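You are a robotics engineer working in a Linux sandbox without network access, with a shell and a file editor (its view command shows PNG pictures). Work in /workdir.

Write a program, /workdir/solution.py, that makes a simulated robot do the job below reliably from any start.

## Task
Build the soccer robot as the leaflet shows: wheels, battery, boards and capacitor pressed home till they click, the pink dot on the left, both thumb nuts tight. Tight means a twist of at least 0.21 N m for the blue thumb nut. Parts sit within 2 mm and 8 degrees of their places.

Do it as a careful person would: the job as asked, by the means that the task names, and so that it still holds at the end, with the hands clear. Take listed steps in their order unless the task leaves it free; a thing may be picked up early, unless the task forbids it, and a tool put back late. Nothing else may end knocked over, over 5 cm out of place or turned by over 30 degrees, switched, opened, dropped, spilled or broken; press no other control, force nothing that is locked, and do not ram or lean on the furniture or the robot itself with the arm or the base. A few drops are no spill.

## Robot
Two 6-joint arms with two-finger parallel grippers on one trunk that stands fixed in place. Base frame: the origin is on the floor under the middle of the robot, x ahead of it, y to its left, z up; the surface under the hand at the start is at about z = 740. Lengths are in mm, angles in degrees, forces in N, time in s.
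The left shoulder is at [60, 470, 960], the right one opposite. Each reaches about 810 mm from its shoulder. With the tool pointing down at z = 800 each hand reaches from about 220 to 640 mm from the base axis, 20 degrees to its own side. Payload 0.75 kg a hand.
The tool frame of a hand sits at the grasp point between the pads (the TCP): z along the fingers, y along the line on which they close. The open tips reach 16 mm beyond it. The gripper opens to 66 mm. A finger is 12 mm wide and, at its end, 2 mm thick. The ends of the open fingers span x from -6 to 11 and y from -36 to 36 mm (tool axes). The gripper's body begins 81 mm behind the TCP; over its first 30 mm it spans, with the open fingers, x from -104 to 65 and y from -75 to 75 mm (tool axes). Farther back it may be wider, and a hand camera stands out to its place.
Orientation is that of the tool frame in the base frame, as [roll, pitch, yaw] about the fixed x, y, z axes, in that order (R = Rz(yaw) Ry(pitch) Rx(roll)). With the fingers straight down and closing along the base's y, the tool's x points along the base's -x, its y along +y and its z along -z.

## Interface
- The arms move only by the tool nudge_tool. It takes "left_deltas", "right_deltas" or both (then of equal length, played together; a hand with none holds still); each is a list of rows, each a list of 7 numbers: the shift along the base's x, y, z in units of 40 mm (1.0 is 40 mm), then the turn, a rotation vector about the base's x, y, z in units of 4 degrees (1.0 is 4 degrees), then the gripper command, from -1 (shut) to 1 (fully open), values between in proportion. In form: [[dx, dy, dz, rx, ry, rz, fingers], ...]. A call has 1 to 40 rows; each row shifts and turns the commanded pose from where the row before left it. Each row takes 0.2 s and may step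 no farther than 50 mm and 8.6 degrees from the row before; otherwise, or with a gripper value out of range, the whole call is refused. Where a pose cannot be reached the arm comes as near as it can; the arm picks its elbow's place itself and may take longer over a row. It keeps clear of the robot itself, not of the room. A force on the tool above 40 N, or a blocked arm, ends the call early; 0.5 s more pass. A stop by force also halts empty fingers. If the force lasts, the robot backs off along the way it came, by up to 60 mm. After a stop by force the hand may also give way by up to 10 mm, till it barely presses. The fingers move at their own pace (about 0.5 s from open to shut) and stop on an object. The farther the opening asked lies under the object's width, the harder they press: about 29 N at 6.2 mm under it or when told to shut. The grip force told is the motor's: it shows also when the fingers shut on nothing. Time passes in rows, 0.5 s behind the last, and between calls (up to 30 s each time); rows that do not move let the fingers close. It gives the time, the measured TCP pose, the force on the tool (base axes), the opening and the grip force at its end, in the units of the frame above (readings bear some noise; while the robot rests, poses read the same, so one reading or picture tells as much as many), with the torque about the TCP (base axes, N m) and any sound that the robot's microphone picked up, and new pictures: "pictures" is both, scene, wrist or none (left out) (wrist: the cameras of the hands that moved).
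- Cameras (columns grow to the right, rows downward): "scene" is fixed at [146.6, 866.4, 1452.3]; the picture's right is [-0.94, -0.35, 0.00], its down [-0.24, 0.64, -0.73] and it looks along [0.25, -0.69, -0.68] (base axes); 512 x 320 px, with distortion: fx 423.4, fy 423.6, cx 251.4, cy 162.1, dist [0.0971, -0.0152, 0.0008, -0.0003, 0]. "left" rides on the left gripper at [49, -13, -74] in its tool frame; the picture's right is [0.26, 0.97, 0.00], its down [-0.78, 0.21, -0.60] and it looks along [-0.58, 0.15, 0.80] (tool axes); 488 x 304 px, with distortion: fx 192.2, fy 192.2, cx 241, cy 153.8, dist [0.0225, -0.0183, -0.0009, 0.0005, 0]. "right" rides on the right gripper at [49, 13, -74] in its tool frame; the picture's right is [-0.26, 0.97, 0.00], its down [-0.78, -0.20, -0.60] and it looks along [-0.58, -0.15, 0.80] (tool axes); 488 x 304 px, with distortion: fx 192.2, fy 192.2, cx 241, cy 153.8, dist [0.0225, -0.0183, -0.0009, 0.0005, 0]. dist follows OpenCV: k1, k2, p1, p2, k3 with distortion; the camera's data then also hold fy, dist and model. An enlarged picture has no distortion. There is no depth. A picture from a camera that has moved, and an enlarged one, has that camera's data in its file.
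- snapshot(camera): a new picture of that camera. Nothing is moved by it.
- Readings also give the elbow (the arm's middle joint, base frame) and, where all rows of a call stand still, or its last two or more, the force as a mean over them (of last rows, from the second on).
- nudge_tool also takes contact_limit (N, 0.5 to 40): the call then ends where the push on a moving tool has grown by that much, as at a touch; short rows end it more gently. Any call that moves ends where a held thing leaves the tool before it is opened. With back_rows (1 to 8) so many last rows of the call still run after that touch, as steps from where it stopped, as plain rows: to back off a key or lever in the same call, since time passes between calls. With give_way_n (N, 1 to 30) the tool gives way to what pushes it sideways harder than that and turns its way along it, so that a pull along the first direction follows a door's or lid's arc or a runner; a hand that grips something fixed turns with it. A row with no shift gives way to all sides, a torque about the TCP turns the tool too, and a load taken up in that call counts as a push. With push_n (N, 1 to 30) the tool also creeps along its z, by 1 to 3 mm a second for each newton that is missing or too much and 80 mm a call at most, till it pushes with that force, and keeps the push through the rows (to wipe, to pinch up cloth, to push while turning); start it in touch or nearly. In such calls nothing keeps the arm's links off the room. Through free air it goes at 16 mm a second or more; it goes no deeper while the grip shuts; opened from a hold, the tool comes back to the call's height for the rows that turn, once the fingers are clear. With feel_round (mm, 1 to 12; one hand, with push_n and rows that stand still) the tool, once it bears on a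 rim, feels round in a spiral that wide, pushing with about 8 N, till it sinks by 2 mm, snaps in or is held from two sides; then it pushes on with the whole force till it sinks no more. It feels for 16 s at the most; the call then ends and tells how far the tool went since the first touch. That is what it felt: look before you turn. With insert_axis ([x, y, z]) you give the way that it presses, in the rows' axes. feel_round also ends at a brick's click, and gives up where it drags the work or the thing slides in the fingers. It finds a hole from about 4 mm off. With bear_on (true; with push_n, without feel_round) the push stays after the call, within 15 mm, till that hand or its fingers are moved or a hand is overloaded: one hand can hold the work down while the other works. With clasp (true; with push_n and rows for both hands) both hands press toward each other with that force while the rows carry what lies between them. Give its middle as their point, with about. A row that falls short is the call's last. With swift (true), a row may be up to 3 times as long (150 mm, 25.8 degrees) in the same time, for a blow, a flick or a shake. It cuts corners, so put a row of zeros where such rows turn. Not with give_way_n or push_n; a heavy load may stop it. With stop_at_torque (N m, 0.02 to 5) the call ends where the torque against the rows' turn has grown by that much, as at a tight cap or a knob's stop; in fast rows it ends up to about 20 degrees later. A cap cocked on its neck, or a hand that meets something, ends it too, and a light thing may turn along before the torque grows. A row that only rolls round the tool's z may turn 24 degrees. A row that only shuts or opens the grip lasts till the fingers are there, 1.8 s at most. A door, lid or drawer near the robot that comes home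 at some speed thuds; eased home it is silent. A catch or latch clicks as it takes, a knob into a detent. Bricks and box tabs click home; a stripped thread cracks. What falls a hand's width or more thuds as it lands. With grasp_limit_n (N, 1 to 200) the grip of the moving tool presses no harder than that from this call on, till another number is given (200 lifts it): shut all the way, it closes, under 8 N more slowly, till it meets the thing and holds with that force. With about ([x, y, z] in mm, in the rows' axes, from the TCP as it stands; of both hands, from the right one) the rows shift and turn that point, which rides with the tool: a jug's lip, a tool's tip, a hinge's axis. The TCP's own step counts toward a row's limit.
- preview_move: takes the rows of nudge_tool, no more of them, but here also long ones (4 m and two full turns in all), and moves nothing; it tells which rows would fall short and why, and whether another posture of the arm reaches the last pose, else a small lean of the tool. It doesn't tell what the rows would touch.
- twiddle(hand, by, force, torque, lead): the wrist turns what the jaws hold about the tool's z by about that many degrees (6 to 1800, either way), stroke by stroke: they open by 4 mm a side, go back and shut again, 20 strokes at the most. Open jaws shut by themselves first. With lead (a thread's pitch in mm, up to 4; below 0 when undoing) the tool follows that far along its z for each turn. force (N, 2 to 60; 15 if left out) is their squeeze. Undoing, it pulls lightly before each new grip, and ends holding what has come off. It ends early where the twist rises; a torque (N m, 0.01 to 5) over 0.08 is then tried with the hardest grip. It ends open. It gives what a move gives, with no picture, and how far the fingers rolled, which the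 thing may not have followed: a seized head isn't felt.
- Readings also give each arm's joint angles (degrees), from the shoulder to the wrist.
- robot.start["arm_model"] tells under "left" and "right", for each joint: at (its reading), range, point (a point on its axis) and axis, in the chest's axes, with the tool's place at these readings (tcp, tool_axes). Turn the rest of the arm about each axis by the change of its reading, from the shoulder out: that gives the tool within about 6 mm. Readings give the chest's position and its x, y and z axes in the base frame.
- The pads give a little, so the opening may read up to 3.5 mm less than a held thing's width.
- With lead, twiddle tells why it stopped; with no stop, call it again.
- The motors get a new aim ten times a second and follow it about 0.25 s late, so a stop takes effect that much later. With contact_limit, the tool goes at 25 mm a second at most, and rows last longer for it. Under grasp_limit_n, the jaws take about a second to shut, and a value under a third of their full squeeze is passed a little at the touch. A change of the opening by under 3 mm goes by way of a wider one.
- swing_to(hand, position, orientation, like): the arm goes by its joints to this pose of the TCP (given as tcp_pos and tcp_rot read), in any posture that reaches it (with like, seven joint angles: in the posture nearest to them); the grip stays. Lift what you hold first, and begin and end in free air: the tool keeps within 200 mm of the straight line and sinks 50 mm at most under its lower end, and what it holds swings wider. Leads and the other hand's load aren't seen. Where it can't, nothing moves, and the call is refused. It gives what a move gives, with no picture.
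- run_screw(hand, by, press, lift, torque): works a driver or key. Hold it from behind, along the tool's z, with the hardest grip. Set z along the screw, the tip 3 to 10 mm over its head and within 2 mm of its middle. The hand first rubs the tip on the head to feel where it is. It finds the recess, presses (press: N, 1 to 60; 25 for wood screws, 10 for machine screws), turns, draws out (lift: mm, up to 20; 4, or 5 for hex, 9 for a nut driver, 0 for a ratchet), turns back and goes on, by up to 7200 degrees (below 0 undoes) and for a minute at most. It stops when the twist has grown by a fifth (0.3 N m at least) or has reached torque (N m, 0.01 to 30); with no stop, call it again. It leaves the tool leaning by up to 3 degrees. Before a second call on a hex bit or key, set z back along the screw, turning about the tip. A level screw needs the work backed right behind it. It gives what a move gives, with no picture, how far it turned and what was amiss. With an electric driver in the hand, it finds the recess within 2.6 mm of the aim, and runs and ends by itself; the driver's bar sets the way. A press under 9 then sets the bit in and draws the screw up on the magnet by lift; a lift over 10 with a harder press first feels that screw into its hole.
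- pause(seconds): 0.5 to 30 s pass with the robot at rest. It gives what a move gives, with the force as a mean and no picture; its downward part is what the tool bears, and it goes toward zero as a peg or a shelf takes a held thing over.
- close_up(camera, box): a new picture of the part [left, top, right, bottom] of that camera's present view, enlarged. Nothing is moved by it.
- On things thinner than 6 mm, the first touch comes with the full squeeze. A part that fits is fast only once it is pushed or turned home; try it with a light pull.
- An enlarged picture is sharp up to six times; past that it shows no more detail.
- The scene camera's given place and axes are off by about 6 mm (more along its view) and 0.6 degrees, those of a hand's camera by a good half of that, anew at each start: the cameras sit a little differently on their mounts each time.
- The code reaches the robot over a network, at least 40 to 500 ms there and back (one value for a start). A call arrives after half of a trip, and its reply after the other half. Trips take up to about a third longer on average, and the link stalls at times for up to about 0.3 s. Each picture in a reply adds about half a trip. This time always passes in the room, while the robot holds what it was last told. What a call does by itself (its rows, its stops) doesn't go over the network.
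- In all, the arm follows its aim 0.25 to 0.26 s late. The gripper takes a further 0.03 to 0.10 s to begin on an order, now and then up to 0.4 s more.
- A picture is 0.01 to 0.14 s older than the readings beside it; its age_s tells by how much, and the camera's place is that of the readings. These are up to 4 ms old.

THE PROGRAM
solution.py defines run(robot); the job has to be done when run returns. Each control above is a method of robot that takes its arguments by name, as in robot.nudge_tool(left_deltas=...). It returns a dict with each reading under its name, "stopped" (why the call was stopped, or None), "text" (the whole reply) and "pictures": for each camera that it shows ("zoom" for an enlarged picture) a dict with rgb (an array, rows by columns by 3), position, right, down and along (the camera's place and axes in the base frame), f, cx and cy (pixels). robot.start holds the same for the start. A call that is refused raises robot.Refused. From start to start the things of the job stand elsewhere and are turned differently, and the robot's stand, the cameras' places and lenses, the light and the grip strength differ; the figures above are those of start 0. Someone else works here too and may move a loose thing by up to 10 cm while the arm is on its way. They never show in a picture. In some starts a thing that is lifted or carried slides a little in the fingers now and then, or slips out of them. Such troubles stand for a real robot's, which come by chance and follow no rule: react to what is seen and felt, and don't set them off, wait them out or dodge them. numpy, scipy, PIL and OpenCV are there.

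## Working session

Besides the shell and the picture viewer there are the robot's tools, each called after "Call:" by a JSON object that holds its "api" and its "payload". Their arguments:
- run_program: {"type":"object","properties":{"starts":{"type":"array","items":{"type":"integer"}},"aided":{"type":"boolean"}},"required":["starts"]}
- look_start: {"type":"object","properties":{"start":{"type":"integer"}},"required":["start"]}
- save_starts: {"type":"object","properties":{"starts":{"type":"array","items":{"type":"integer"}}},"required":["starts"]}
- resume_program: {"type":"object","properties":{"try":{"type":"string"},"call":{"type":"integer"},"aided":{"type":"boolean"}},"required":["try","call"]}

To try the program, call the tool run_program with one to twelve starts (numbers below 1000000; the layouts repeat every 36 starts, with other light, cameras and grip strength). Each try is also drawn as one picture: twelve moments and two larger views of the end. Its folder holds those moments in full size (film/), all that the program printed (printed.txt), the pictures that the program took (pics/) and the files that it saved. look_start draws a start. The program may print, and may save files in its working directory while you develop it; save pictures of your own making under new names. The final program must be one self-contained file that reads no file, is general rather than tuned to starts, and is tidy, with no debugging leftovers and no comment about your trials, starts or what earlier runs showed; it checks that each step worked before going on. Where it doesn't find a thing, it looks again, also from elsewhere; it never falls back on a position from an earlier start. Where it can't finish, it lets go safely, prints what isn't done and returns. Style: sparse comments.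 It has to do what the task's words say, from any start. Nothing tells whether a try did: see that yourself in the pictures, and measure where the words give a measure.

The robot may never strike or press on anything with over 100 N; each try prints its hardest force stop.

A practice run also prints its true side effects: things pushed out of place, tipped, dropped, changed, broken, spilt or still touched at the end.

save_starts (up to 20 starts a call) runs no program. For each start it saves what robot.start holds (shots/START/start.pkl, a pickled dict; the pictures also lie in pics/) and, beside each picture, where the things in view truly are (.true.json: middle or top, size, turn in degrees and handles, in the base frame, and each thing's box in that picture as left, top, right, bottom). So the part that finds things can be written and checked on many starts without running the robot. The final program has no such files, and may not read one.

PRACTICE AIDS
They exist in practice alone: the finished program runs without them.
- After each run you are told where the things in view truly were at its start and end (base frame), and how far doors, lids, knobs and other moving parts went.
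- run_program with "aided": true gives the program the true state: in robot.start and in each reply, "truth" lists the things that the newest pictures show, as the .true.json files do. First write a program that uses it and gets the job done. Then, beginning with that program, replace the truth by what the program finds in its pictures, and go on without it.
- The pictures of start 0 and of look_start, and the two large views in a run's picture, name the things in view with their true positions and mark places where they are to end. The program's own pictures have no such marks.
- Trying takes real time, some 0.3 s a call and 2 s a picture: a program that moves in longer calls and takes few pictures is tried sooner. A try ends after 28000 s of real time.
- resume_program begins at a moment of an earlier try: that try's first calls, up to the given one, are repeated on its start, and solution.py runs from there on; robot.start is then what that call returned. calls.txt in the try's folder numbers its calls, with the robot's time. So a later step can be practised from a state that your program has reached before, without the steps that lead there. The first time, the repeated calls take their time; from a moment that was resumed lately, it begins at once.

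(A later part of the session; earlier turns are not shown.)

```bash
cd /workdir && cat dev/parts.py dev/arm.py
```

```text
# ---------------------------------------------------------------- the parts, each in a frame of its own (mm)

TABLE = 740.
PLATE = 34.5
CRADLES = (45, -45, 125, -125)
RODS = ((5, 66), (5, -66))
ROD_TOP = 95.
DECK_TOP = 30.5
TIP, PAD = 15.6, 3.
SOCKETS = {'red': (50, 26, 20.3), 'blue': (50, -28, 14.3), 'capacitor': (-44, 26, 8.3)}


def polygon(r, n, phase=0.):
    a = np.radians(np.arange(n) * 360 / n + phase)
    return np.c_[r * np.cos(a), r * np.sin(a)]


def wall(s, a, b, at, thick, height, T=EYE):
    """A black wall from x=a to b with its inner face at y=at and a lead-in along its top."""
    section = ((at, 0), (at + thick, 0), (at + thick, height), (at + 0.75 * thick, height), (at, height - 1.9))
    s.hull([(x, y, z) for x in (a, b) for y, z in section], 'black', T)


def chassis_shape():
    s = Shape()
    half = [(-73, 50), (-20.3, 86.9), (0, 90), (18, 88), (34, 83), (83, 34), (88, 18)]
    s.prism(half + [(90, 0)] + [(x, -y) for x, y in half], -4, 0, 'plate', edges=False)
    for a in CRADLES:
        T = spin(Z, a - 90)
        s.box(-8, 8, 29.2, 80.6, 0, 0.5, 'mat', T)
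        wall(s, -7, 7, 29.2, -2.6, 17.5, T)
        for k in (1, -1):
            for u in (36.5, 73.5):
                wall(s, u - 3.4, u + 3.4, k * 13.1, k * 2.6, 17.4, spin(Z, a))
            wall(s, k * 5.2, k * 12.8, 80.6, 2.6, 15.2, T)
    wall(s, -15.9, 15.9, 27.7, -2.6, 8.7, spin(Z, 90))
    for k in (1, -1):
        wall(s, -35.8, -27.7, k * 13.35, k * 2.6, 8.5)
        wall(s, -68.3, -60.2, k * 13.35, k * 2.6, 8.5)
        wall(s, k * 4.6, k * 15.9, 68.3, 2.6, 8.7, spin(Z, 90))
    for x, y in RODS:
        s.prism(polygon(6.95, 6), 0, 26.5, 'brass', pose((x, y, 0)))
        s.cyl(3, 26.5, ROD_TOP - 1.5, 'steel', pose((x, y, 0)), 's')
    s.prism(polygon(5.15, 6), 0, 26.5, 'brass', pose((70, 0, 0)))
    return s.done()


def deck_shape():
    s = Shape()
    a = np.linspace(-1, 1, 41) * np.arccos(-66 / 82)
    rim = np.c_[82 * np.cos(a), 82 * np.sin(a)]
    s.prism(rim, -4, 0, 'green', edges=False)
    s.segs += [np.c_[rim[[i - 1, i]], [0, 0]] for i in range(len(rim))]
    pocket = pose((5, 0, 0))
    wall(s, -19, 19, 35.3, 2.7, 11, pocket)
    for k in (1, -1):
        s.dot(3.4, 5, 66 * k, 0, 'hole')
        wall(s, k * 6.5, k * 19, -35.3, -2.7, 11, pocket)
        for j in (1, -1):
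            wall(s, j * 15.1, j * 35.3, 16.3, 2.7, 11, pocket @ spin(Z, 90 * k))
    s.box(-2, 12, -45, -40.2, 0, 9.9, 'yellow')
    for x, y, half in SOCKETS.values():
        T = spin(Z, -90, (x, y, 0))
        wall(s, -half - 2.6, half + 2.6, 3.3, 2.6, 8.7, T)
        for k in (1, -1):
            wall(s, k * 3.2, k * (half + 2.6), -3.3, -2.6, 8.7, T)
            wall(s, -3.3, 3.3, k * half, k * 2.6, 8.7, pose((x, y, 0)))
    s.box(-54, -30, -36.2, -11.8, 0, 2, 'steel', edges=False)
    for k in range(-3, 4):
        s.box(-54, -30, -24.85 + 3.8 * k, -23.15 + 3.8 * k, 2, 16, 'steel', edges=abs(k) == 3)
    for x, y, a, b in ((69, 14, 3, 6), (70, -12, 4, 4), (31, 59, 5, 3), (-25.5, 51.5, 4.5, 4.5), (-27.8, 4.5, 6, 3.5),
                       (-29, -51, 3, 5), (30, -58, 4, 4)):
        s.box(x - a, x + a, y - b, y + b, 0, 1.2, 'mat')
    return s.done()


def finger_points(width, k):
    return [(x, k * (width / 2 + y), z) for xs, ys, z in (((-1.05, 8.75), (-0.08, 1.94), TIP), ((-20, 21.1), (4.92, 24.7), -42))
            for x in xs for y in ys]


@lru_cache(64)
def fingers_shape(width):
    s = Shape()
    for k in (1, -1):
        s.hull(finger_points(width, k), 'finger')
        s.cyl(9.5, 5.5, 27, 'finger', spin(X, -90 * k, (21.2, k * width / 2, -56.7)), '')
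        s.hull([(x, k * (width / 2 + y), z) for x, z in ((-20, -42), (21.1, -42), (-27, -62), (26, -50), (-22, -85), (26, -85))
                for y in (5.5, 27)], 'finger', edges=False)
    return s.done()


def motor_shape():
    s = Shape()
    s.cyl(12.2, 0, 3.5, 'black')
    s.cyl(12.35, 3.5, 10.7, 'steel', edges='s')
    s.cyl(12.4, 10.7, 24, 'yellow')
    s.cyl(12.35, 24, 31, 'steel', edges='s')
    s.cyl(12.5, 31, 50.4, 'steel', edges='ts')
    s.cyl(4, 50.4, 57, 'brass')
    s.cyl(2, 57, 66, 'steel', edges='s')
    return s.done()


def wheel_shape():
    s = Shape()
    s.hull([(x, y, 8 + k * h) for r, h in ((24.8, 3), (11, 5.5)) for x, y in polygon(r, 16) for k in (1, -1)], 'yellow', edges=False)
    for a in np.arange(16) * 22.5:
        T = spin(Z, a) @ spin(X, 90, (20.1, 0, 8))
        s.cyl(7.8, -0.75, 0.75, 'black', T)
        s.cyl(5.4, -1.85, 1.85, 'black', T, 'bt')
        s.box(11.15, 16, -1.6, 1.6, 2.4, 13.6, 'black', spin(Z, a))
    for z in (2, 14):
        s.dot(2, 0, 0, z, 'hole')
    return s.done()


def solenoid_shape():
    s = Shape()
    s.box(-20, 20, -13, 13, 0, 24, 'steel')
    s.box(-32.3, -29.4, -25.8, 25.8, 3, 21, 'red')
    s.cyl(3, -29.4, -20, 'steel', spin(Y, 90, (0, 0, 12)), 's')
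    return s.done()


def battery_shape():
    s = Shape()
    s.box(-16, 16, -35, 35, 0, 26, 'orange')
    s.box(-6, 6, -40, -35, 2, 9, 'yellow')
    return s.done()


def plug_shape(half):
    s = Shape()
    s.box(-3, 3, -half, half, 0, 12, 'black')
    s.box(-5, -3, -2.8, 2.8, 0, 10, 'black')
    return s


def board_shape(colour):
    half = 24 if colour == 'red' else 18
    s = plug_shape(half - 4)
    s.box(-0.8, 0.8, -half, half, 12, 48, colour)
    if colour == 'red':
        for y in (-16.5, -5.5, 5.5, 16.5):
            s.box(-3, -0.8, y - 4.5, y + 4.5, 28, 39, 'black')
        s.box(-3.4, -0.8, -16, 16, 17, 23, 'steel')
    else:
        s.box(-2, -0.8, 1, 14, 23, 37, 'black')
        s.box(-3.2, -0.8, -15, -3, 19, 37, 'steel')
    return s.done()


def capacitor_shape():
    s = plug_shape(8)
    s.cyl(11, 12, 15, 'black', edges='bs')
    s.cyl(10.8, 15, 43.5, 'black', edges='s')
    s.cyl(9.5, 43.5, 45, 'black', edges='')
    s.dot(8.6, 0, 0, 45, 'grey')
    return s.done()


def spacer_shape():
    s = Shape()
    s.cyl(9, 0, 40, 'white')
    for z in (0, 40):
        s.dot(3.5, 0, 0, z, 'hole')
    return s.done()


def bar_shape():
    s = Shape()
    s.box(-22, 22, -82, 82, 0, 8, 'black')
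    for y, r, colour in ((34, 13, 'pink'), (0, 15, 'yellow'), (-34, 13, 'lime')):
        s.dot(r, 0, y, 8, colour)
    return s.done()


def nut_shape():
    s = Shape()
    s.cyl(7, 0, 6, 'blue', edges='')
    s.cyl(14, 6, 15, 'blue')
    s.dot(3.1, 0, 0, 15, 'hole')
    return s.done()


def fan(centre, axis, width, past, cost=0., step=10):
    """Grips that close along axis on centre, coming from all round, with the tips going past the centre."""
    out = []
    for a in range(0, 360, step):
        z = turn(axis * a) @ (-Z if abs(axis[2]) < 0.5 else X)
        for y in (axis, -axis):
            x = np.cross(y, z)
            out.append((pose(centre + (past - TIP) * z - PAD * x, np.c_[x, y, z]), width, cost))
    return out


def resting(shape, R):
    """The pose, turned by R, in which the shape lies on z = 0 with its middle over the origin."""
    low = (np.vstack(shape.corners) @ R[2]).min()
    return pose((*-(R @ shape.mid)[:2], -low), R)


UP, OVER, SIDE = (0, 0, 0), (180, 0, 0), (0, 90, 0)
RESTS = {'solenoid': [UP, OVER], 'motor': [UP, SIDE], 'wheel': [UP, OVER], 'battery': [UP, OVER, SIDE, (0, -90, 0)], 'spacer': [UP, SIDE],
         'capacitor': [UP, SIDE], 'red': [UP, (0, 93, 0), (0, -93, 0)], 'blue': [UP, (0, 93, 0), (0, -93, 0)], 'nut': [UP, OVER], 'bar': [UP, OVER]}
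PARKINGS = {'motor': [(0, 4), (1, 6)], 'spacer': [(0, 4), (1, 8)], 'capacitor': [(0, 9)], 'red': [], 'blue': [], 'deck': [(0, 7)]}


class Kind:
    """A sort of part: its shape, its grips (tool poses in its frame) and the turns that leave it the same."""

    def __init__(self, name, shape, grips=(), turns=1, ends_alike=False):
        self.name, self.shape, self.round = name, shape, turns > 1
        self.points = shape.surface(2.5)
        self.bounds = Shape()
        self.bounds.box(*np.c_[shape.lo, shape.hi].ravel(), 'any')
        self.bounds.done()
        self.lead = 12.5 if name == 'motor' else shape.mid[2] - shape.lo[2]
        self.grips, self.widths, self.costs = (np.array([g[k] for g in grips]) for k in range(3))
        self.same = np.array([spin(Z, a) for a in np.arange(turns) * 360 / turns])
        self.rests = [resting(shape, turn(v)) for v in RESTS.get(name, [(0, 0, 0)])]
        self.parkings = [(self.rests[k], cost) for k, cost in PARKINGS.get(name, [(0, 4)])]
        if ends_alike:
            self.same = np.vstack([self.same, self.same @ spin(X, 180, 2 * shape.mid)])


def fans(axis, width, *spots, step=10):
    return [g for *centre, past, cost in spots for g in fan(centre, axis, width, past, cost, step)]


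def board_grips(half):
    return (fans(X, 1.6, (0, 0, 38, 8, 0), (0, 0, 43, 4.5, 1)) + fans(X, 1.6, *((0, k * (half - 7), 42, 5, 1.5) for k in (1, -1)), step=5) +
            fans(Y, 2 * half, (0, 0, 37, 7, 0.5), (0, 0, 43, 5, 1), (0, 0, 19, 5, 1.2)) + fans(Y, 2 * half - 8, (0, 0, 6, 4, 1.5)))


KINDS = {k.name: k for k in (
    Kind('chassis', chassis_shape()),
    Kind('solenoid', solenoid_shape(), fans(Y, 26, (0, 0, 14, 8, 0), (0, 0, 18, 5, .8), (13, 0, 14, 6, 1.2), (-12, 0, 14, 6, 1.2), (0, 0, 7, 5, 1)) +
         fans(Z, 24, (0, 0, 12, 6, 1), (12, 0, 12, 5, 1.4)) + fans(X, 52.3, (-6.15, 0, 13, 6, 1.5))),
    Kind('motor', motor_shape(), fans(Y, 25, (0, 0, 25.5, 7, 0), (0, 0, 25.5, 3.5, 1.5), (0, 0, 20, 7, .6), (0, 0, 31, 7, .6),
                                      (0, 0, 31, 3.5, 2), (0, 0, 7, 6, 1.2), (0, 0, 44, 6, 1.2)), 60),
    Kind('wheel', wheel_shape(), fans(Y, 55.5, (0, 0, 8, 5.5, 0), (0, 0, 9, 4, .6)) + fans(Z, 16, (19, 0, 8, 8, 2.5), (21, 0, 8, 5, 3)), 60),
    Kind('deck', deck_shape(), fans(X, 38, (5, 25, 6.5, 4, 0), (5, -25, 6.5, 4, 0)) + fans(X, 24, (-42, -24, 10, 6, 1)) +
         fans(Y, 24.4, (-42, -24, 10, 6, 1)) + [g for x, y, half in SOCKETS.values() for g in fans(Y, 2 * half + 5.2, (x, y, 5.5, 3, 2))] +
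         fans(Z, 4, *((x, y, -2, 6, 2) for x, y in polygon(68, 12, 15)), step=30)),
    Kind('battery', battery_shape(), fans(X, 32, *((0, y, 16, 8 - abs(y) / 14, min(abs(y) / 12, 1.2)) for y in (0, 8, -8, 28, -28))) +
         fans(Z, 26, *((0, y, 13, 8, 1) for y in (0, 24, -24)))),
    Kind('capacitor', capacitor_shape(), [g for a in range(0, 180, 15) for g in fans(turn(Z * a) @ Y, 22, (0, 0, 36, 7, 0), (0, 0, 20, 6, .7), step=15)]),
    Kind('blue', board_shape('blue'), board_grips(18)),
    Kind('red', board_shape('red'), board_grips(24)),
    Kind('spacer', spacer_shape(), fans(Y, 18, (0, 0, 32, 7, 0), (0, 0, 20, 7, 0), (0, 0, 8, 7, 0)), 36, True),
    Kind('bar', bar_shape(), fans(X, 44, *((0, y, 4, 6, abs(y) / 25) for y in (0, 25, -25, 48, -48))) + fans(Z, 8, *((0, y, 4, 8, 2) for y in (50, -50)), step=30)),
    Kind('nut', nut_shape(), fans(Y, 28, (0, 0, 10.5, 5, 0)), 36))}


# ---------------------------------------------------------------- one arm

# Spread of the small shifts (mm) and turns (degrees) by which each joint and the camera may differ from the readings.
ERRORS = np.array([[.5, .5, .5, .1, .1, .7], [.5, .5, .5, .1, .7, .1], [.7, .7, .7, .1, .7, .1], [.7, .7, .7, .15, .15, 3],
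                   [.7, 1.5, .7, .25, 3, .15], [.7, .7, .5, .25, .25, 3], [.3, .3, .3, .35, .35, .35]])
STIFFNESS = np.array([3.6, 4.2, 5., 1.5, 1.8, 1.2])
# What the command has to lead the joints by, as first guess and spread: each joint's sag, each joint's friction,
# the growth of both with the shoulder's load, and the offset (mm) of the commanded point.
LEADS = np.array([[0, -1.6, -.5, 0, -.08, 0, .12, 1.25, .3, .08, .12, .1, -1.5, .7, 0, 0, 0],
                  [.08, .3, .15, .1, .1, .1, .05, .25, .1, .05, .06, .05, .4, .3, .8, .8, .8]])


class Arm:
    """Moves one arm to true poses, allowing for its errors and for the friction in its joints."""

    def __init__(self, robot, side):
        self.robot, self.side = robot, side
        self.errors = np.zeros((7, 6))
        self.leads, self.doubt = LEADS[0].copy(), np.diag(LEADS[1] ** 2)
        self.grip, self.held, self.hold, self.heard = 1., None, None, ''
        self.take(robot.start)
        self.cmd = self.q.copy()
        pic = robot.start['pictures'][side]
        self.lens = pic['f'], pic['cx'], pic['cy']
        given = View(pic).read
        self.nominal = pose((48.55, -13 if side == 'left' else 13, -74.25), self.read[:3, :3].T @ given[:3, :3])
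        self.shift = (self.read @ self.nominal - given)[:3, 3]
        self.mount = self.nominal

    def take(self, reply):
        side = self.side
        self.reply = reply
        self.read = pose(reply[side + '_tcp_pos'], Rot.from_euler('xyz', reply[side + '_tcp_rot'], degrees=True).as_matrix())
        joints = np.delete(reply[side + '_joint angles'], 2) * SIGNS[side]
        q = ik(side, self.read)
        self.q = q if np.abs(q - joints).max() < 1.5 else joints
        self.width = float(reply[side + '_grip_width'])
        self.force = np.array(reply[side + '_force'], float)
        self.heard += ' '.join(line for line in reply.get('text', '').splitlines() if 'sound' in line or 'click' in line)
        trace('reply', self, reply)

    def frames(self, q):
        """The frame before each joint and, last, the true pose of the tool."""
        out = [pose(SHOULDER[self.side])]
        for a, axis, link, e in zip(q, AXES, LINKS, self.errors):
            out.append(out[-1] @ pose(e[:3], turn(e[3:])) @ spin(axis, a) @ pose(link))
        return out

    def true(self, q):
        return self.frames(q)[-1]

    @property
    def T(self):
        return self.true(self.q)

    @property
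    def camera(self):
        """The camera's pose in the tool frame."""
        return pose(self.errors[6, :3], turn(self.errors[6, 3:])) @ self.mount

    @property
    def offsets(self):
        return (self.errors[:6, 3:] * AXES).sum(1)

    def aim(self, G):
        """The joint readings at which the tool truly is at G."""
        q = ik(self.side, G) - self.offsets
        if np.isnan(q).any():
            return q
        for _ in range(3):
            T, J = self.true(q), jacobian(self.side, q + self.offsets)
            miss = np.r_[G[:3, 3] - T[:3, 3], rotvec(G[:3, :3] @ T[:3, :3].T)]
            q = q + np.linalg.solve(J.T @ J + 0.003 * np.eye(6), J.T @ miss)
        return q

    def terms(self, q, way):
        points, _, T = chain(self.side, q)
        out = np.linalg.norm((np.vstack([points[2:4], T[:3, 3]]) - points[0])[:, :2], axis=1)
        load = np.eye(6)[1] * (out @ (0.3, 0.4, 0.3) / 400 - 1.2)
        return np.c_[np.eye(6), np.eye(6) * way, load, load * way, np.linalg.pinv(jacobian(self.side, q), 1e-3)[:, :3]]

    def band(self, q):
        """How far the command has to lead each joint to move it down (first row) or up."""
        return np.sort([self.terms(q, way) @ self.leads for way in (-1, 1)], axis=0)

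    def learn(self, start, moved):
        """Refine the leads by the joints that were driven to the end of the last move."""
        sure = (np.sign(moved) * (self.q - start) > (.15, .25, .6, .4, .5, .4)) & (np.abs(moved) > 0.07)
        self.doubt += np.diag((LEADS[1] / 25) ** 2)
        for row, lead, noise in zip(self.terms(self.q, np.sign(moved))[sure], (self.cmd - self.q)[sure], np.array([.07, .2, .25, .2, .22, .2])[sure]):
            miss = lead - row @ self.leads
            gain = self.doubt @ row / (row @ self.doubt @ row + noise ** 2 * (1 + row[-3:] @ row[-3:]) + miss ** 2 / 3)
            self.leads += gain * miss
            self.doubt -= np.outer(gain, row @ self.doubt)

    def anchor(self):
        """Make the commanded pose known: rows only ever shift it."""
        self.leads[-3:] = self.doubt[-3:] = self.doubt[:, -3:] = 0
        self.doubt[-3:, -3:] = np.diag(LEADS[1, -3:] ** 2)
        q = self.q + self.band(self.q).mean(0)
        T = fk(self.side, q)
        self.take(self.robot.swing_to(hand=self.side, position=T[:3, 3].tolist(), like=np.insert(q * SIGNS[self.side], 2, 0).tolist(),
                                      orientation=Rot.from_matrix(T[:3, :3]).as_euler('xyz', degrees=True).tolist()))
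        self.cmd = q

    def send(self, commands, **options):
        """Run rows through these joint commands."""
        rows, last = [], fk(self.side, self.cmd)
        for c in commands:
            T = fk(self.side, c)
            step = np.r_[(T[:3, 3] - last[:3, 3]) / 40, rotvec(T[:3, :3] @ last[:3, :3].T) / 4]
            n = max(1, int(np.ceil(max(np.linalg.norm(step[:3]) / 1.2, np.linalg.norm(step[3:]) / 2.1))))
            rows += [[*map(float, step / n), float(self.grip)]] * n
            last = T
        for k in range(0, len(rows), 40):
            self.take(self.robot.nudge_tool(**{self.side + '_deltas': rows[k:k + 40]}, **options))
            if self.reply['stopped']:
                self.cmd = self.q
                return self.reply
        self.cmd = np.array(commands[-1])
        return self.reply

    def follow(self, path, free=True, **options):
        """Lead the joints through these readings. In free air, learn from where they end."""
        commands, start, q, lead = [], self.q, self.q, self.cmd - self.q
        for goal in path:
            low, high = self.band(goal)
            fresh = np.clip(lead + 15 * (goal - q), low, high)
            if np.abs(fresh - lead).max() > 0.7 and len(path) > 1:
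                commands.append(q + fresh)
            commands.append(goal + fresh)
            moved, q, lead = goal - q, goal, fresh
        self.send(commands + commands[-1:], **options)
        if free and not self.reply['stopped'] and 'out of reach' not in self.reply['text']:
            self.learn(start if len(path) < 4 else np.array(path[-4]), moved)
        return self.reply

    def line(self, G, pace=15., **options):
        """Move the tool straight to G, by about pace mm a row."""
        T = self.T
        shift, twist = G[:3, 3] - T[:3, 3], rotvec(G[:3, :3] @ T[:3, :3].T)
        n = max(1, int(np.ceil(max(np.linalg.norm(shift), 4 * np.linalg.norm(twist)) / pace)))
        path = [self.aim(pose(T[:3, 3] + s * shift, turn(s * twist) @ T[:3, :3])) for s in np.arange(1, n + 1) / n]
        if np.isnan(path).any():
            raise Trouble('a straight move leaves the reach of the arm')
        return self.follow(path, **options)

    def miss(self, G, point=(0, 0, 0)):
        """Shift of a point of the tool, and turn, from here to G."""
        T = self.T
        return np.r_[apply(G, point) - apply(T, point), rotvec(G[:3, :3] @ T[:3, :3].T)]

    def settle(self, G, within=0.6, point=(0, 0, 0), tries=4, **options):
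        for _ in range(tries):
            miss = self.miss(G, point)
            if np.linalg.norm(miss[:3]) < within and np.linalg.norm(miss[3:]) < 0.7:
                break
            self.line(G, **options)

    def push(self, G, force, point=(0, 0, 0), rows=2):
        """Aim at G and bear on with this force, acting at a point of the tool."""
        q = self.aim(G)
        joints, axes, T = chain(self.side, q)
        torque = np.cross(axes, apply(T, point) - joints) @ force / 1000
        low, high = self.band(q)
        goal = q + (low + high) / 2 + (high - low) / 2 * np.clip(2 * torque, -1, 1) + torque / STIFFNESS
        return self.send([*np.linspace(self.cmd, goal, rows + 1)[1:], goal])

    def relax(self):
        return self.send([self.q + self.band(self.q).mean(0)] * 2)

    def fingers(self, width, **options):
        self.grip = float(np.clip(width / 33 - 1, -1, 1))
        return self.send([self.cmd], **options)

    def view(self, pic):
        view = View(pic)
        view.arm, view.width = self, self.width
        view.q = ik(self.side, pose(self.shift) @ view.read @ inv(self.nominal))
        if not np.abs(view.q - self.q).max() < 3:
            view.q = self.q
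        return self.place(view)

    def place(self, view):
        view.tool = self.true(view.q)
        view.T = view.tool @ self.camera
        return view

    def zoom(self, box):
        return self.view(self.robot.close_up(camera=self.side, box=[float(b) for b in box])['pictures']['zoom'])

    def look(self, points):
        """An enlarged picture that takes in these points, as far as the camera sees them."""
        f, *c = self.lens
        p = apply(inv(self.T @ self.camera), points)
        uv = np.clip(p[:, :2] / np.maximum(p[:, 2:], 20) * f + c, 0, (487, 303))
        half = np.array([1.6, 1]) * np.clip((np.ptp(uv, axis=0) / (3.2, 2)).max() + 2, 26, 151)
        mid = np.clip((uv.min(0) + uv.max(0)) / 2, half, (487, 303) - half)
        return self.zoom(np.r_[mid - half, mid + half])


def skew(v):
    return np.cross(np.eye(3), v)


def calibrate(arms, sights, chassis, guess):
    """Fit the arms' errors and the chassis's pose to all sights of the chassis; gives that pose."""
    mid = KINDS['chassis'].shape.mid
    prior = 1 / np.r_[np.tile(ERRORS.ravel(), len(arms)), 60, 60, .7, .03, .03, 30] ** 2
    for _ in range(3):
        centre = apply(chassis, mid)
        x = np.r_[np.ravel([a.errors for a in arms]), centre - apply(guess, mid), rotvec(chassis[:3, :3] @ guess[:3, :3].T)]
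        H, g = np.diag(prior), -prior * x
        for arm, q, seen, cov in sights:
            frames = arm.frames(q)
            camera = frames[-1] @ arm.camera
            T = camera @ seen
            miss = np.r_[apply(T, mid) - centre, rotvec(T[:3, :3] @ chassis[:3, :3].T)]
            moves = [np.block([[F[:3, :3], np.radians(skew(F[:3, 3] - centre)) @ F[:3, :3]], [np.zeros((3, 3)), F[:3, :3]]])
                     for F in frames]
            J = np.zeros((6, len(x)))
            k = 42 * arms.index(arm)
            J[:, k:k + 42], J[:, -6:] = np.hstack(moves), -np.eye(6)
            W = np.linalg.inv(3 * cov + moves[-1] @ np.diag(np.repeat([.2, .08], 3) ** 2) @ moves[-1].T)
            W = W / (1 + miss @ W @ miss / 40 * (_ > 0))
            H, g = H + J.T @ W @ J, g - J.T @ W @ miss
        step = np.linalg.solve(H, g)
        for k, arm in enumerate(arms):
            arm.errors += step[42 * k:42 * k + 42].reshape(7, 6)
        chassis = nudged(chassis, step[-6:], centre)
    return chassis
```

```bash
cd /workdir && cat dev/plan.py
```

```text
# ---------------------------------------------------------------- choosing grips, handovers and ways

SIDES = ('left', 'right')
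OTHER = {'left': 'right', 'right': 'left'}
STANDOFF = 50.
Hold = namedtuple('Hold', 'cost side grip width part')
Goal = namedtuple('Goal', 'T way stroke final', defaults=[True])
Way = namedtuple('Way', 'cost thing hold goal taker')
NO_HOLD, NO_WAY = Hold(np.inf, *[None] * 4), Way(np.inf, *[None] * 4)
# At the edge of reach a part may be taken askew, or left a little off its seat and pressed home afterwards.
OFF_PICK = [((0, 0, 0, 0, 0, a), 3 + abs(a) / 5) for a in (12, -12, 24, -24)] + [
    ((0, 0, abs(a) / 4, x * a, y * a, 0), 4 + abs(a) / 4) for a in (10, -10, 18, -18) for x, y in polygon(1, 8)[:4]]
OFF_GOAL = {'motor': [((0, 0, up, 0, 0, 0), 1 + up / 2) for up in (3, 6, 9, 12)],
            **{name: [((0, 0, 0, 0, 0, a), 3 + abs(a)) for a in (2, -2, 4, -4, 6, -6)] for name in ('red', 'blue')}}


@lru_cache(None)
def gripper(side, width):
    """The room that a hand takes, a little enlarged behind the fingers."""
    s = Shape()
    for k in (1, -1):
        s.hull(finger_points(width, k), 'finger')
        s.box(-28, 32, k * (width / 2 + 3), k * (width / 2 + 29), -86, -42, 'finger')
    eye = -13 if side == 'left' else 13
    for box in ((-25, 25, -78, 78, -101, -67), (17, 68, eye - 14, eye + 14, -95, -64), (-113, -17, -27, 27, -139, -89),
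                (-39, 43, -39, 39, -240, -98)):
        s.box(*box, 'finger')
    s.done()
    points = s.outline(s.mid, 3.)[0]
    s.points = np.vstack([s.tips, points[points[:, 2] > -15], thin(points, 14)])
    return s


def opened(width, extra=14):
    return int(min(66, width + extra))


def clearance(shape, T, points):
    p = T[:3, :3].T @ points.T - (T[:3, 3] @ T[:3, :3] + shape.mid)[:, None]
    p = p[:, (np.abs(p) < (shape.hi - shape.mid + 12)[:, None]).all(0)]
    return min(12., shape.gaps(p.T + shape.mid).min()) if p.size else 12.


def limb_gap(side, q, points):
    """Distance of the points from the forearm and the upper arm."""
    joints, gap = chain(side, q)[0], np.inf
    for a, b in ((joints[1], joints[2]), (joints[2], joints[4])):
        s = np.clip((points - a) @ (b - a) / ((b - a) @ (b - a)), 0, 1)
        gap = min(gap, np.linalg.norm(points - a - s[:, None] * (b - a), axis=1).min(initial=np.inf) - 45)
    return gap


def arms_gap(a, qa, b, qb, hands=True):
    gap = np.inf
    for (s, q), (t, r) in (((a, qa), (b, qb)), ((b, qb), (a, qa))):
        hand = apply(fk(s, q), gripper(s, 66).points)
        joints = chain(s, q)[0]
        gap = min(gap, limb_gap(t, r, hand), limb_gap(t, r, np.linspace(joints[2], joints[4], 8)) - 45)
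        if hands:
            gap = min(gap, 3 * clearance(gripper(t, 66), fk(t, r), hand) - 6)
    return gap


def strain(q):
    """How awkward each posture is; infinite near the end of a joint's travel or a singular wrist."""
    head, lift, elbow, roll, pitch, spin_ = np.moveaxis(q, -1, 0)
    ok = (elbow > 21) & (elbow < 150) & (lift < 68.6) & (lift > -45) & (np.abs(head) < 110) & (np.abs(roll) < 155)
    ok &= (pitch > 8) & (pitch < 118) & (np.abs(spin_) < 165)
    over = np.maximum([44 - elbow, 34 - pitch, np.abs(roll) - 90, np.abs(spin_) - 135, elbow - 125, lift - 60], 0)
    return np.where(ok, np.tensordot(1 / np.square([13., 14, 60, 30, 15, 6]), over ** 2, 1), np.inf)


def raised(side, q, lift, draw):
    """The first three joint angles with the wrist lifted and drawn toward the shoulder."""
    wrist = chain(side, q)[0][4] - SHOULDER[side]
    wrist += Z * lift - unit(wrist * (1, 1, 0)) * min(draw, np.hypot(*wrist[:2]) - 220)
    wrist[:2] *= min(1, np.sqrt(595 ** 2 - wrist[2] ** 2) / np.hypot(*wrist[:2]))
    return ik(side, pose(SHOULDER[side] + wrist + HAND * Z))[:3]


def back(G, distance):
    return G @ pose((0, 0, -distance))


class Station:
    """The ways in which one hand can take a part where it lies, or put it on its goal."""

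    def __init__(self, world, side, thing, goal=None, hold=None, askew=False, stride=1, away=None):
        kind = thing.kind
        self.side, self.goal, self.cache = side, goal, {}
        self.grips, self.widths, costs = (kind.grips, kind.widths, kind.costs) if hold is None else (
            hold.grip[None], [hold.width], np.zeros(1))
        T = thing.T if goal is None else goal.T
        changes = [((0,) * 6, 0), *((OFF_GOAL.get(kind.name, ()) if goal else () if kind.round else OFF_PICK) if askew else ())]
        self.parts = np.vstack([nudged(T, np.array(c, float), apply(T, kind.shape.mid)) @ kind.same[::stride] for c, _ in changes])
        self.G = G = self.parts @ self.grips[:, None]
        costs = costs[:, None] + np.repeat([extra for _, extra in changes], len(kind.same[::stride]))
        way, stroke = (Z, 40) if goal is None else goal[1:3]
        self.path = [G, back(G, 20), back(G, STANDOFF if goal is None else 30), pose(way * stroke / 2) @ G, pose(way * (stroke + 8)) @ G]
        postures = [ik(side, self.path[k]) for k in (0, 2, 4)]
        cost = np.max([strain(q) for q in postures], 0) + costs
        cost[np.ptp(postures, axis=0).max(-1) > 70] = np.inf
        along = np.degrees(np.arccos(np.clip(-G[..., :3, 2] @ way, -1, 1)))
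        sight = np.degrees(np.arccos(np.clip(G[..., 2, :3] @ (0.55, 0, -0.83), -1, 1)))
        cost += (along / 45) ** 2 * (1 if goal else 0.5) + (np.maximum(sight - 45, 0) / 30) ** 2
        for width in set(self.widths):
            k = np.equal(self.widths, width)
            low = (G[k][..., 2, :3] @ gripper(side, opened(width)).tips.T).min(-1) + G[k][..., 2, 3] - TABLE
            cost[k] += np.where(low < 1.2, np.inf, np.maximum(3 - low, 0) / 2)
        self.rough = cost
        self.bound = cost.min(1)
        self.room = lambda: world.near(away or thing, T, goal is None)

    def crowding(self, g, s):
        hand = gripper(self.side, opened(self.widths[g], 14 if self.goal is None else 5))
        if callable(self.room):
            self.room = self.room()
        solid, vague, tall = self.room
        gap, doubt = 12., 12.
        for k, poses in enumerate(self.path[:3] if self.goal is None else self.path):
            gap = min(gap, clearance(hand, poses[g, s], solid))
            if gap < 1.2:
                return np.inf
            doubt = min(doubt, clearance(hand, poses[g, s], vague))
        doubt = min(doubt, limb_gap(self.side, ik(self.side, self.G[g, s]), tall))
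        return max(4.5 - gap, 0) * 0.7 + max(4 - doubt, 0) * 0.8

    def best(self, g):
        if g not in self.cache:
            cost, which = np.inf, 0
            for s in np.argsort(self.rough[g])[:24]:
                if self.rough[g, s] >= cost:
                    break
                cost, which = min((cost, which), (self.rough[g, s] + self.crowding(g, s), s))
            self.cache[g] = Hold(cost, self.side, self.grips[g], self.widths[g], self.parts[which])
        return self.cache[g]

    def holds(self, most=120):
        found = []
        for g in np.argsort(self.bound):
            if len(found) >= most or not np.isfinite(self.bound[g]):
                break
            if np.isfinite(self.best(g).cost):
                found.append(self.best(g))
        return sorted(found, key=lambda h: h.cost)


def direct(pick, place, limit=np.inf):
    """The best grip that serves both stations, with the cost of both."""
    found = NO_HOLD
    bound = pick.bound + place.bound
    for g in np.argsort(bound):
        if bound[g] >= min(found.cost, limit):
            break
        if np.isfinite(place.best(g).cost) and pick.best(g).cost + place.best(g).cost < found.cost:
            found = pick.best(g)._replace(cost=pick.best(g).cost + place.best(g).cost)
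    return found


def hands_gap(giver, taker):
    """Room between two hands on one part, also while the one comes and the other goes."""
    a, b = gripper(giver.side, opened(giver.width, 9)), gripper(taker.side, opened(taker.width))
    gap = 12.
    for out, in_ in ((0, 0), (0, 12), (12, 0), (0, 30), (30, 0)):
        T = inv(back(giver.grip, out)) @ back(taker.grip, in_)
        gap = min(gap, clearance(b, T, a.points))
        if gap < 2.5:
            break
        gap = min(gap, clearance(a, inv(T), b.points))
    return gap


TURNS = np.array([pose(R=R) for R in Rot.random(2500, random_state=1).as_matrix()])


def meeting(world, kind, giver, taker, check=False):
    """Cost and pose of the part at which both hands reach it best."""
    T = np.vstack([pose(world.meeting_point + (dx, 0, 0)) @ TURNS @ pose(-kind.shape.mid) for dx in (0, 50)])
    cost = np.repeat([0, 0.5], len(TURNS))
    for h in (giver, taker):
        G = T @ h.grip
        q, far = ik(h.side, G), ik(h.side, back(G, STANDOFF))
        cost = cost + np.maximum(strain(q), strain(far)) + (1 + G[:, 2, 2]) ** 2 + np.where(np.abs(q - far).max(1) > 50, np.inf, 0)
    solid = thin(np.vstack(world.around(world.meeting_point, 400, world.carried)), 8) if check else None
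    for k in np.argsort(cost)[:25]:
        if not np.isfinite(cost[k]):
            break
        G = [T[k] @ h.grip for h in (giver, taker)]
        if arms_gap(giver.side, ik(giver.side, G[0]), taker.side, ik(taker.side, G[1]), False) > 15 and (not check or all(
                clearance(gripper(h.side, 66), back(g, d), solid) > 10 for h, g in zip((giver, taker), G) for d in (0, STANDOFF))):
            return cost[k], T[k]
    return np.inf, None


def handover(world, kind, givers, takers, limit=np.inf, enough=6):
    """The cheapest pair of holds between which the part can change hands: cost, giver, taker."""
    found, tried = (np.inf, None, None), 0
    turns = kind.same[::max(1, len(kind.same) // 20)]
    for cost, a, b in sorted(((a.cost + b.cost, a, b) for a in givers for b in takers if a.side != b.side), key=lambda c: c[0]):
        if cost + 5 >= min(found[0], limit) or tried >= enough:
            break
        grips = [g for g in turns @ b.grip if g[:3, 2] @ a.grip[:3, 2] < 0.75]
        gaps = [hands_gap(a, b._replace(grip=g)) for g in grips]
        for k in np.argsort(gaps)[::-1][:3]:
            if gaps[k] >= 2.5:
                taker = b._replace(grip=grips[k])
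                total = cost + 5 + max(8 - gaps[k], 0) * 0.6 + meeting(world, kind, a, taker)[0] / 2
                tried += np.isfinite(total)
                if total < found[0]:
                    found = total, a, taker
    return found


@lru_cache(None)
def free_holds(kind, side):
    """A spread of holds that a hand can take on the part in mid-air."""
    order = np.lexsort((np.random.default_rng(0).random(len(kind.costs)), kind.costs // 1.5))
    return [Hold(kind.costs[g], side, kind.grips[g], kind.widths[g], None) for g in order
            if clearance(gripper(side, opened(kind.widths[g])), kind.grips[g], kind.points) > 2.5]


def two_handovers(world, kind, starts, ends):
    found = np.inf, None, None
    for side in SIDES:
        first, last = ([h for h in holds if h.side != side][:25] for holds in (starts, ends))
        wins = 0
        for between in free_holds(kind, side)[:400] if first and last else ():
            onward = handover(world, kind, [between._replace(cost=0)], last, enough=1)[0]
            if np.isfinite(onward):
                way = handover(world, kind, first, [between._replace(cost=between.cost + onward + 2)], enough=1)
                found = min(found, way, key=lambda w: w[0])
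                wins += np.isfinite(way[0])
            if wins >= 5:
                break
    return found


def goals_of(name):
    """Where parts of a kind go in the chassis's frame, the way they come from and how far they slide."""
    def down(x, y, z, stroke):
        return Goal(pose((x, y, z)), Z, stroke)
    if name in ('motor', 'wheel'):
        u = 29.6 if name == 'motor' else 84.5
        frames = [spin(Z, a) @ spin(Y, 90, (u, 0, 13)) for a in CRADLES]
        return [Goal(T, Z, 18) if name == 'motor' else Goal(T, T[:3, 2], 10) for T in frames]
    if name in SOCKETS:
        return [down(*SOCKETS[name][:2], DECK_TOP, 9)]
    if name in ('spacer', 'nut'):
        z = DECK_TOP if name == 'spacer' else DECK_TOP + 48
        return [down(x, y, z, ROD_TOP - z) for x, y in RODS]
    return [{'solenoid': down(-48, 0, 0, 9), 'deck': down(0, 0, DECK_TOP, ROD_TOP - DECK_TOP + 4), 'battery': down(5, 0, DECK_TOP, 11),
             'bar': down(5, 0, DECK_TOP + 40, ROD_TOP - DECK_TOP - 40)}[name]]


STEPS = ('solenoid', 'motor', 'wheel', 'deck', 'battery', 'capacitor', 'blue', 'red', 'spacer', 'bar', 'nut')


class Thing:
    def __init__(self, kind, T):
        self.kind, self.T, self.fitted = kind, T, False

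    @property
    def centre(self):
        return apply(self.T, self.kind.shape.mid)


class World:
    """What is known of the table: the parts, and points on whatever else stands there."""

    def __init__(self):
        self.things, self.chassis, self.carried = [], None, None
        self.clutter, self.bare = np.zeros((0, 3)), np.zeros((0, 2))
        self.meeting_point = None

    def around(self, p, radius, without=None):
        solid = [apply(t.T, t.kind.points) for t in self.things if t is not without and np.linalg.norm(t.centre - p) < radius + 60]
        solid += [np.c_[polygon(100, 24) + SHOULDER[s][:2], [z] * 24] for s in SIDES for z in range(740, 900, 30)]
        solid = np.vstack(solid)
        return [P[np.linalg.norm(P - p, axis=1) < radius] for P in (solid, self.clutter)]

    def near(self, thing, T, counted):
        """Points on the parts round a part at T (with its own, if counted), on clutter, and on all that is tall."""
        p, size = apply(T, thing.kind.shape.mid), thing.kind.shape.radius
        solid, vague = self.around(p, 260 + size, thing)
        close = np.linalg.norm(solid - p, axis=1) < size + 22
        solid = np.vstack([solid[close], thin(solid[~close], 6), *[apply(T, thing.kind.points)] * counted])
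        tall = np.vstack(self.around(p, 500, thing))
        return solid, vague, thin(tall[tall[:, 2] > TABLE + 50], 15)

    def goals(self, name):
        C = self.chassis.T
        taken = [t.centre for t in self.things if t.fitted and t.kind.name == name]
        goals = [Goal(C @ T, C[:3, :3] @ way, stroke) for T, way, stroke, _ in goals_of(name)]
        return [g for g in goals if all(np.linalg.norm(apply(g.T, KINDS[name].shape.mid) - c) > 25 for c in taken)]

    def free_spots(self, thing, sides):
        """Up to two places on the table with room for the part, within easy reach of these arms."""
        points = thin(np.vstack(self.around(self.chassis.centre, 900, thing)), 6)
        room = cKDTree(points[:, :2]).query(self.bare)[0] - thing.kind.shape.radius
        far = np.max([np.linalg.norm(self.bare - SHOULDER[s][:2], axis=1) for s in sides], 0)
        cost = np.maximum(50 - room, 0) * 2.5 + np.maximum(np.abs(far - 400), 50) + np.where((room < 12) | (far > 660), np.inf, 0)
        spots = []
        while len(spots) < 2 and np.isfinite(cost.min()):
            spots.append(np.r_[self.bare[cost.argmin()], TABLE])
            cost[np.linalg.norm(self.bare - spots[-1][:2], axis=1) < 70] = np.inf
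        return spots

    def loose(self, name):
        return [t for t in self.things if t.kind.name == name and not t.fitted]


def by_cost(stations):
    return sorted((h for s in stations for h in s.holds()), key=lambda h: h.cost)


class InHand:
    """Stands in for a station where the part is held already."""

    def __init__(self, hold):
        self.hold, self.side, self.bound = hold._replace(cost=0.), hold.side, np.zeros(1)

    def best(self, g):
        return self.hold

    def holds(self):
        return [self.hold]


def by_table(world, thing, source, places, hold, limit):
    """The best way that sets the part down and takes it up anew."""
    best, kind = NO_WAY, thing.kind
    stride = 1 + len(kind.same) // 25
    for side in SIDES:
        ends = [p for p in places if p.side == side and p.holds(1)]
        floor = source.bound.min() + min([p.holds(1)[0].cost for p in ends], default=np.inf)
        for spot in world.free_spots(thing, {side, source.side}) if floor + 4 < limit else ():
            for rest, extra in kind.parkings:
                for yaw in range(0, 1 if kind.round and rest[2, 2] > 0.9 else 360, 20):
                    if floor + extra >= min(limit, best.cost):
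                        break
                    parked = Thing(kind, spin(Z, yaw, spot) @ rest)
                    goal = Goal(parked.T, Z, 10, False)
                    again = Station(world, side, parked, stride=stride, away=thing)
                    onward = min((direct(again, p, min(limit, best.cost) - extra) for p in ends), key=lambda h: h.cost).cost + extra
                    if np.isfinite(onward):
                        first = direct(source, Station(world, source.side, thing, goal, hold, stride=stride), min(limit, best.cost) - onward)
                        if first.cost + onward < best.cost:
                            best = Way(first.cost + onward, thing, first, goal, None)
    return best


def choose(world, things, goals, hold=None, parking=True):
    """The best next move for one of these parts, or for the one in the hand."""
    best, kind = NO_WAY, things[0].kind
    for askew in (False, True):
        sources = {t: [InHand(hold)] if hold else [Station(world, s, t, askew=askew) for s in SIDES] for t in things}
        places = [Station(world, s, things[0], goal, None, askew) for goal in goals for s in SIDES]
        for t in things:
            for source in sources[t]:
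                for place in [Station(world, hold.side, t, goal, hold, askew) for goal in goals] if hold else places:
                    first = direct(source, place, best.cost) if place.side == source.side else NO_HOLD
                    if first.cost < best.cost:
                        best = Way(first.cost, t, first, place.goal, None)
        for t in sorted(things, key=lambda t: min(s.bound.min() for s in sources[t])):
            for source in sources[t] if parking and best.cost > 8 else ():
                best = min(best, by_table(world, t, source, places, hold, best.cost), key=lambda w: w.cost)
            if best.cost > 8:
                starts, ends = by_cost(sources[t]), by_cost(places)
                cost, giver, taker = handover(world, kind, starts, ends, best.cost)
                if askew and min(cost, best.cost) > 25:
                    cost, giver, taker = min((cost, giver, taker), two_handovers(world, kind, starts, ends), key=lambda w: w[0])
                if cost < best.cost:
                    best = Way(cost, t, giver, None, taker)
            if np.isfinite(best.cost):
                break
        if best.cost < 15:
            break
    return best
```

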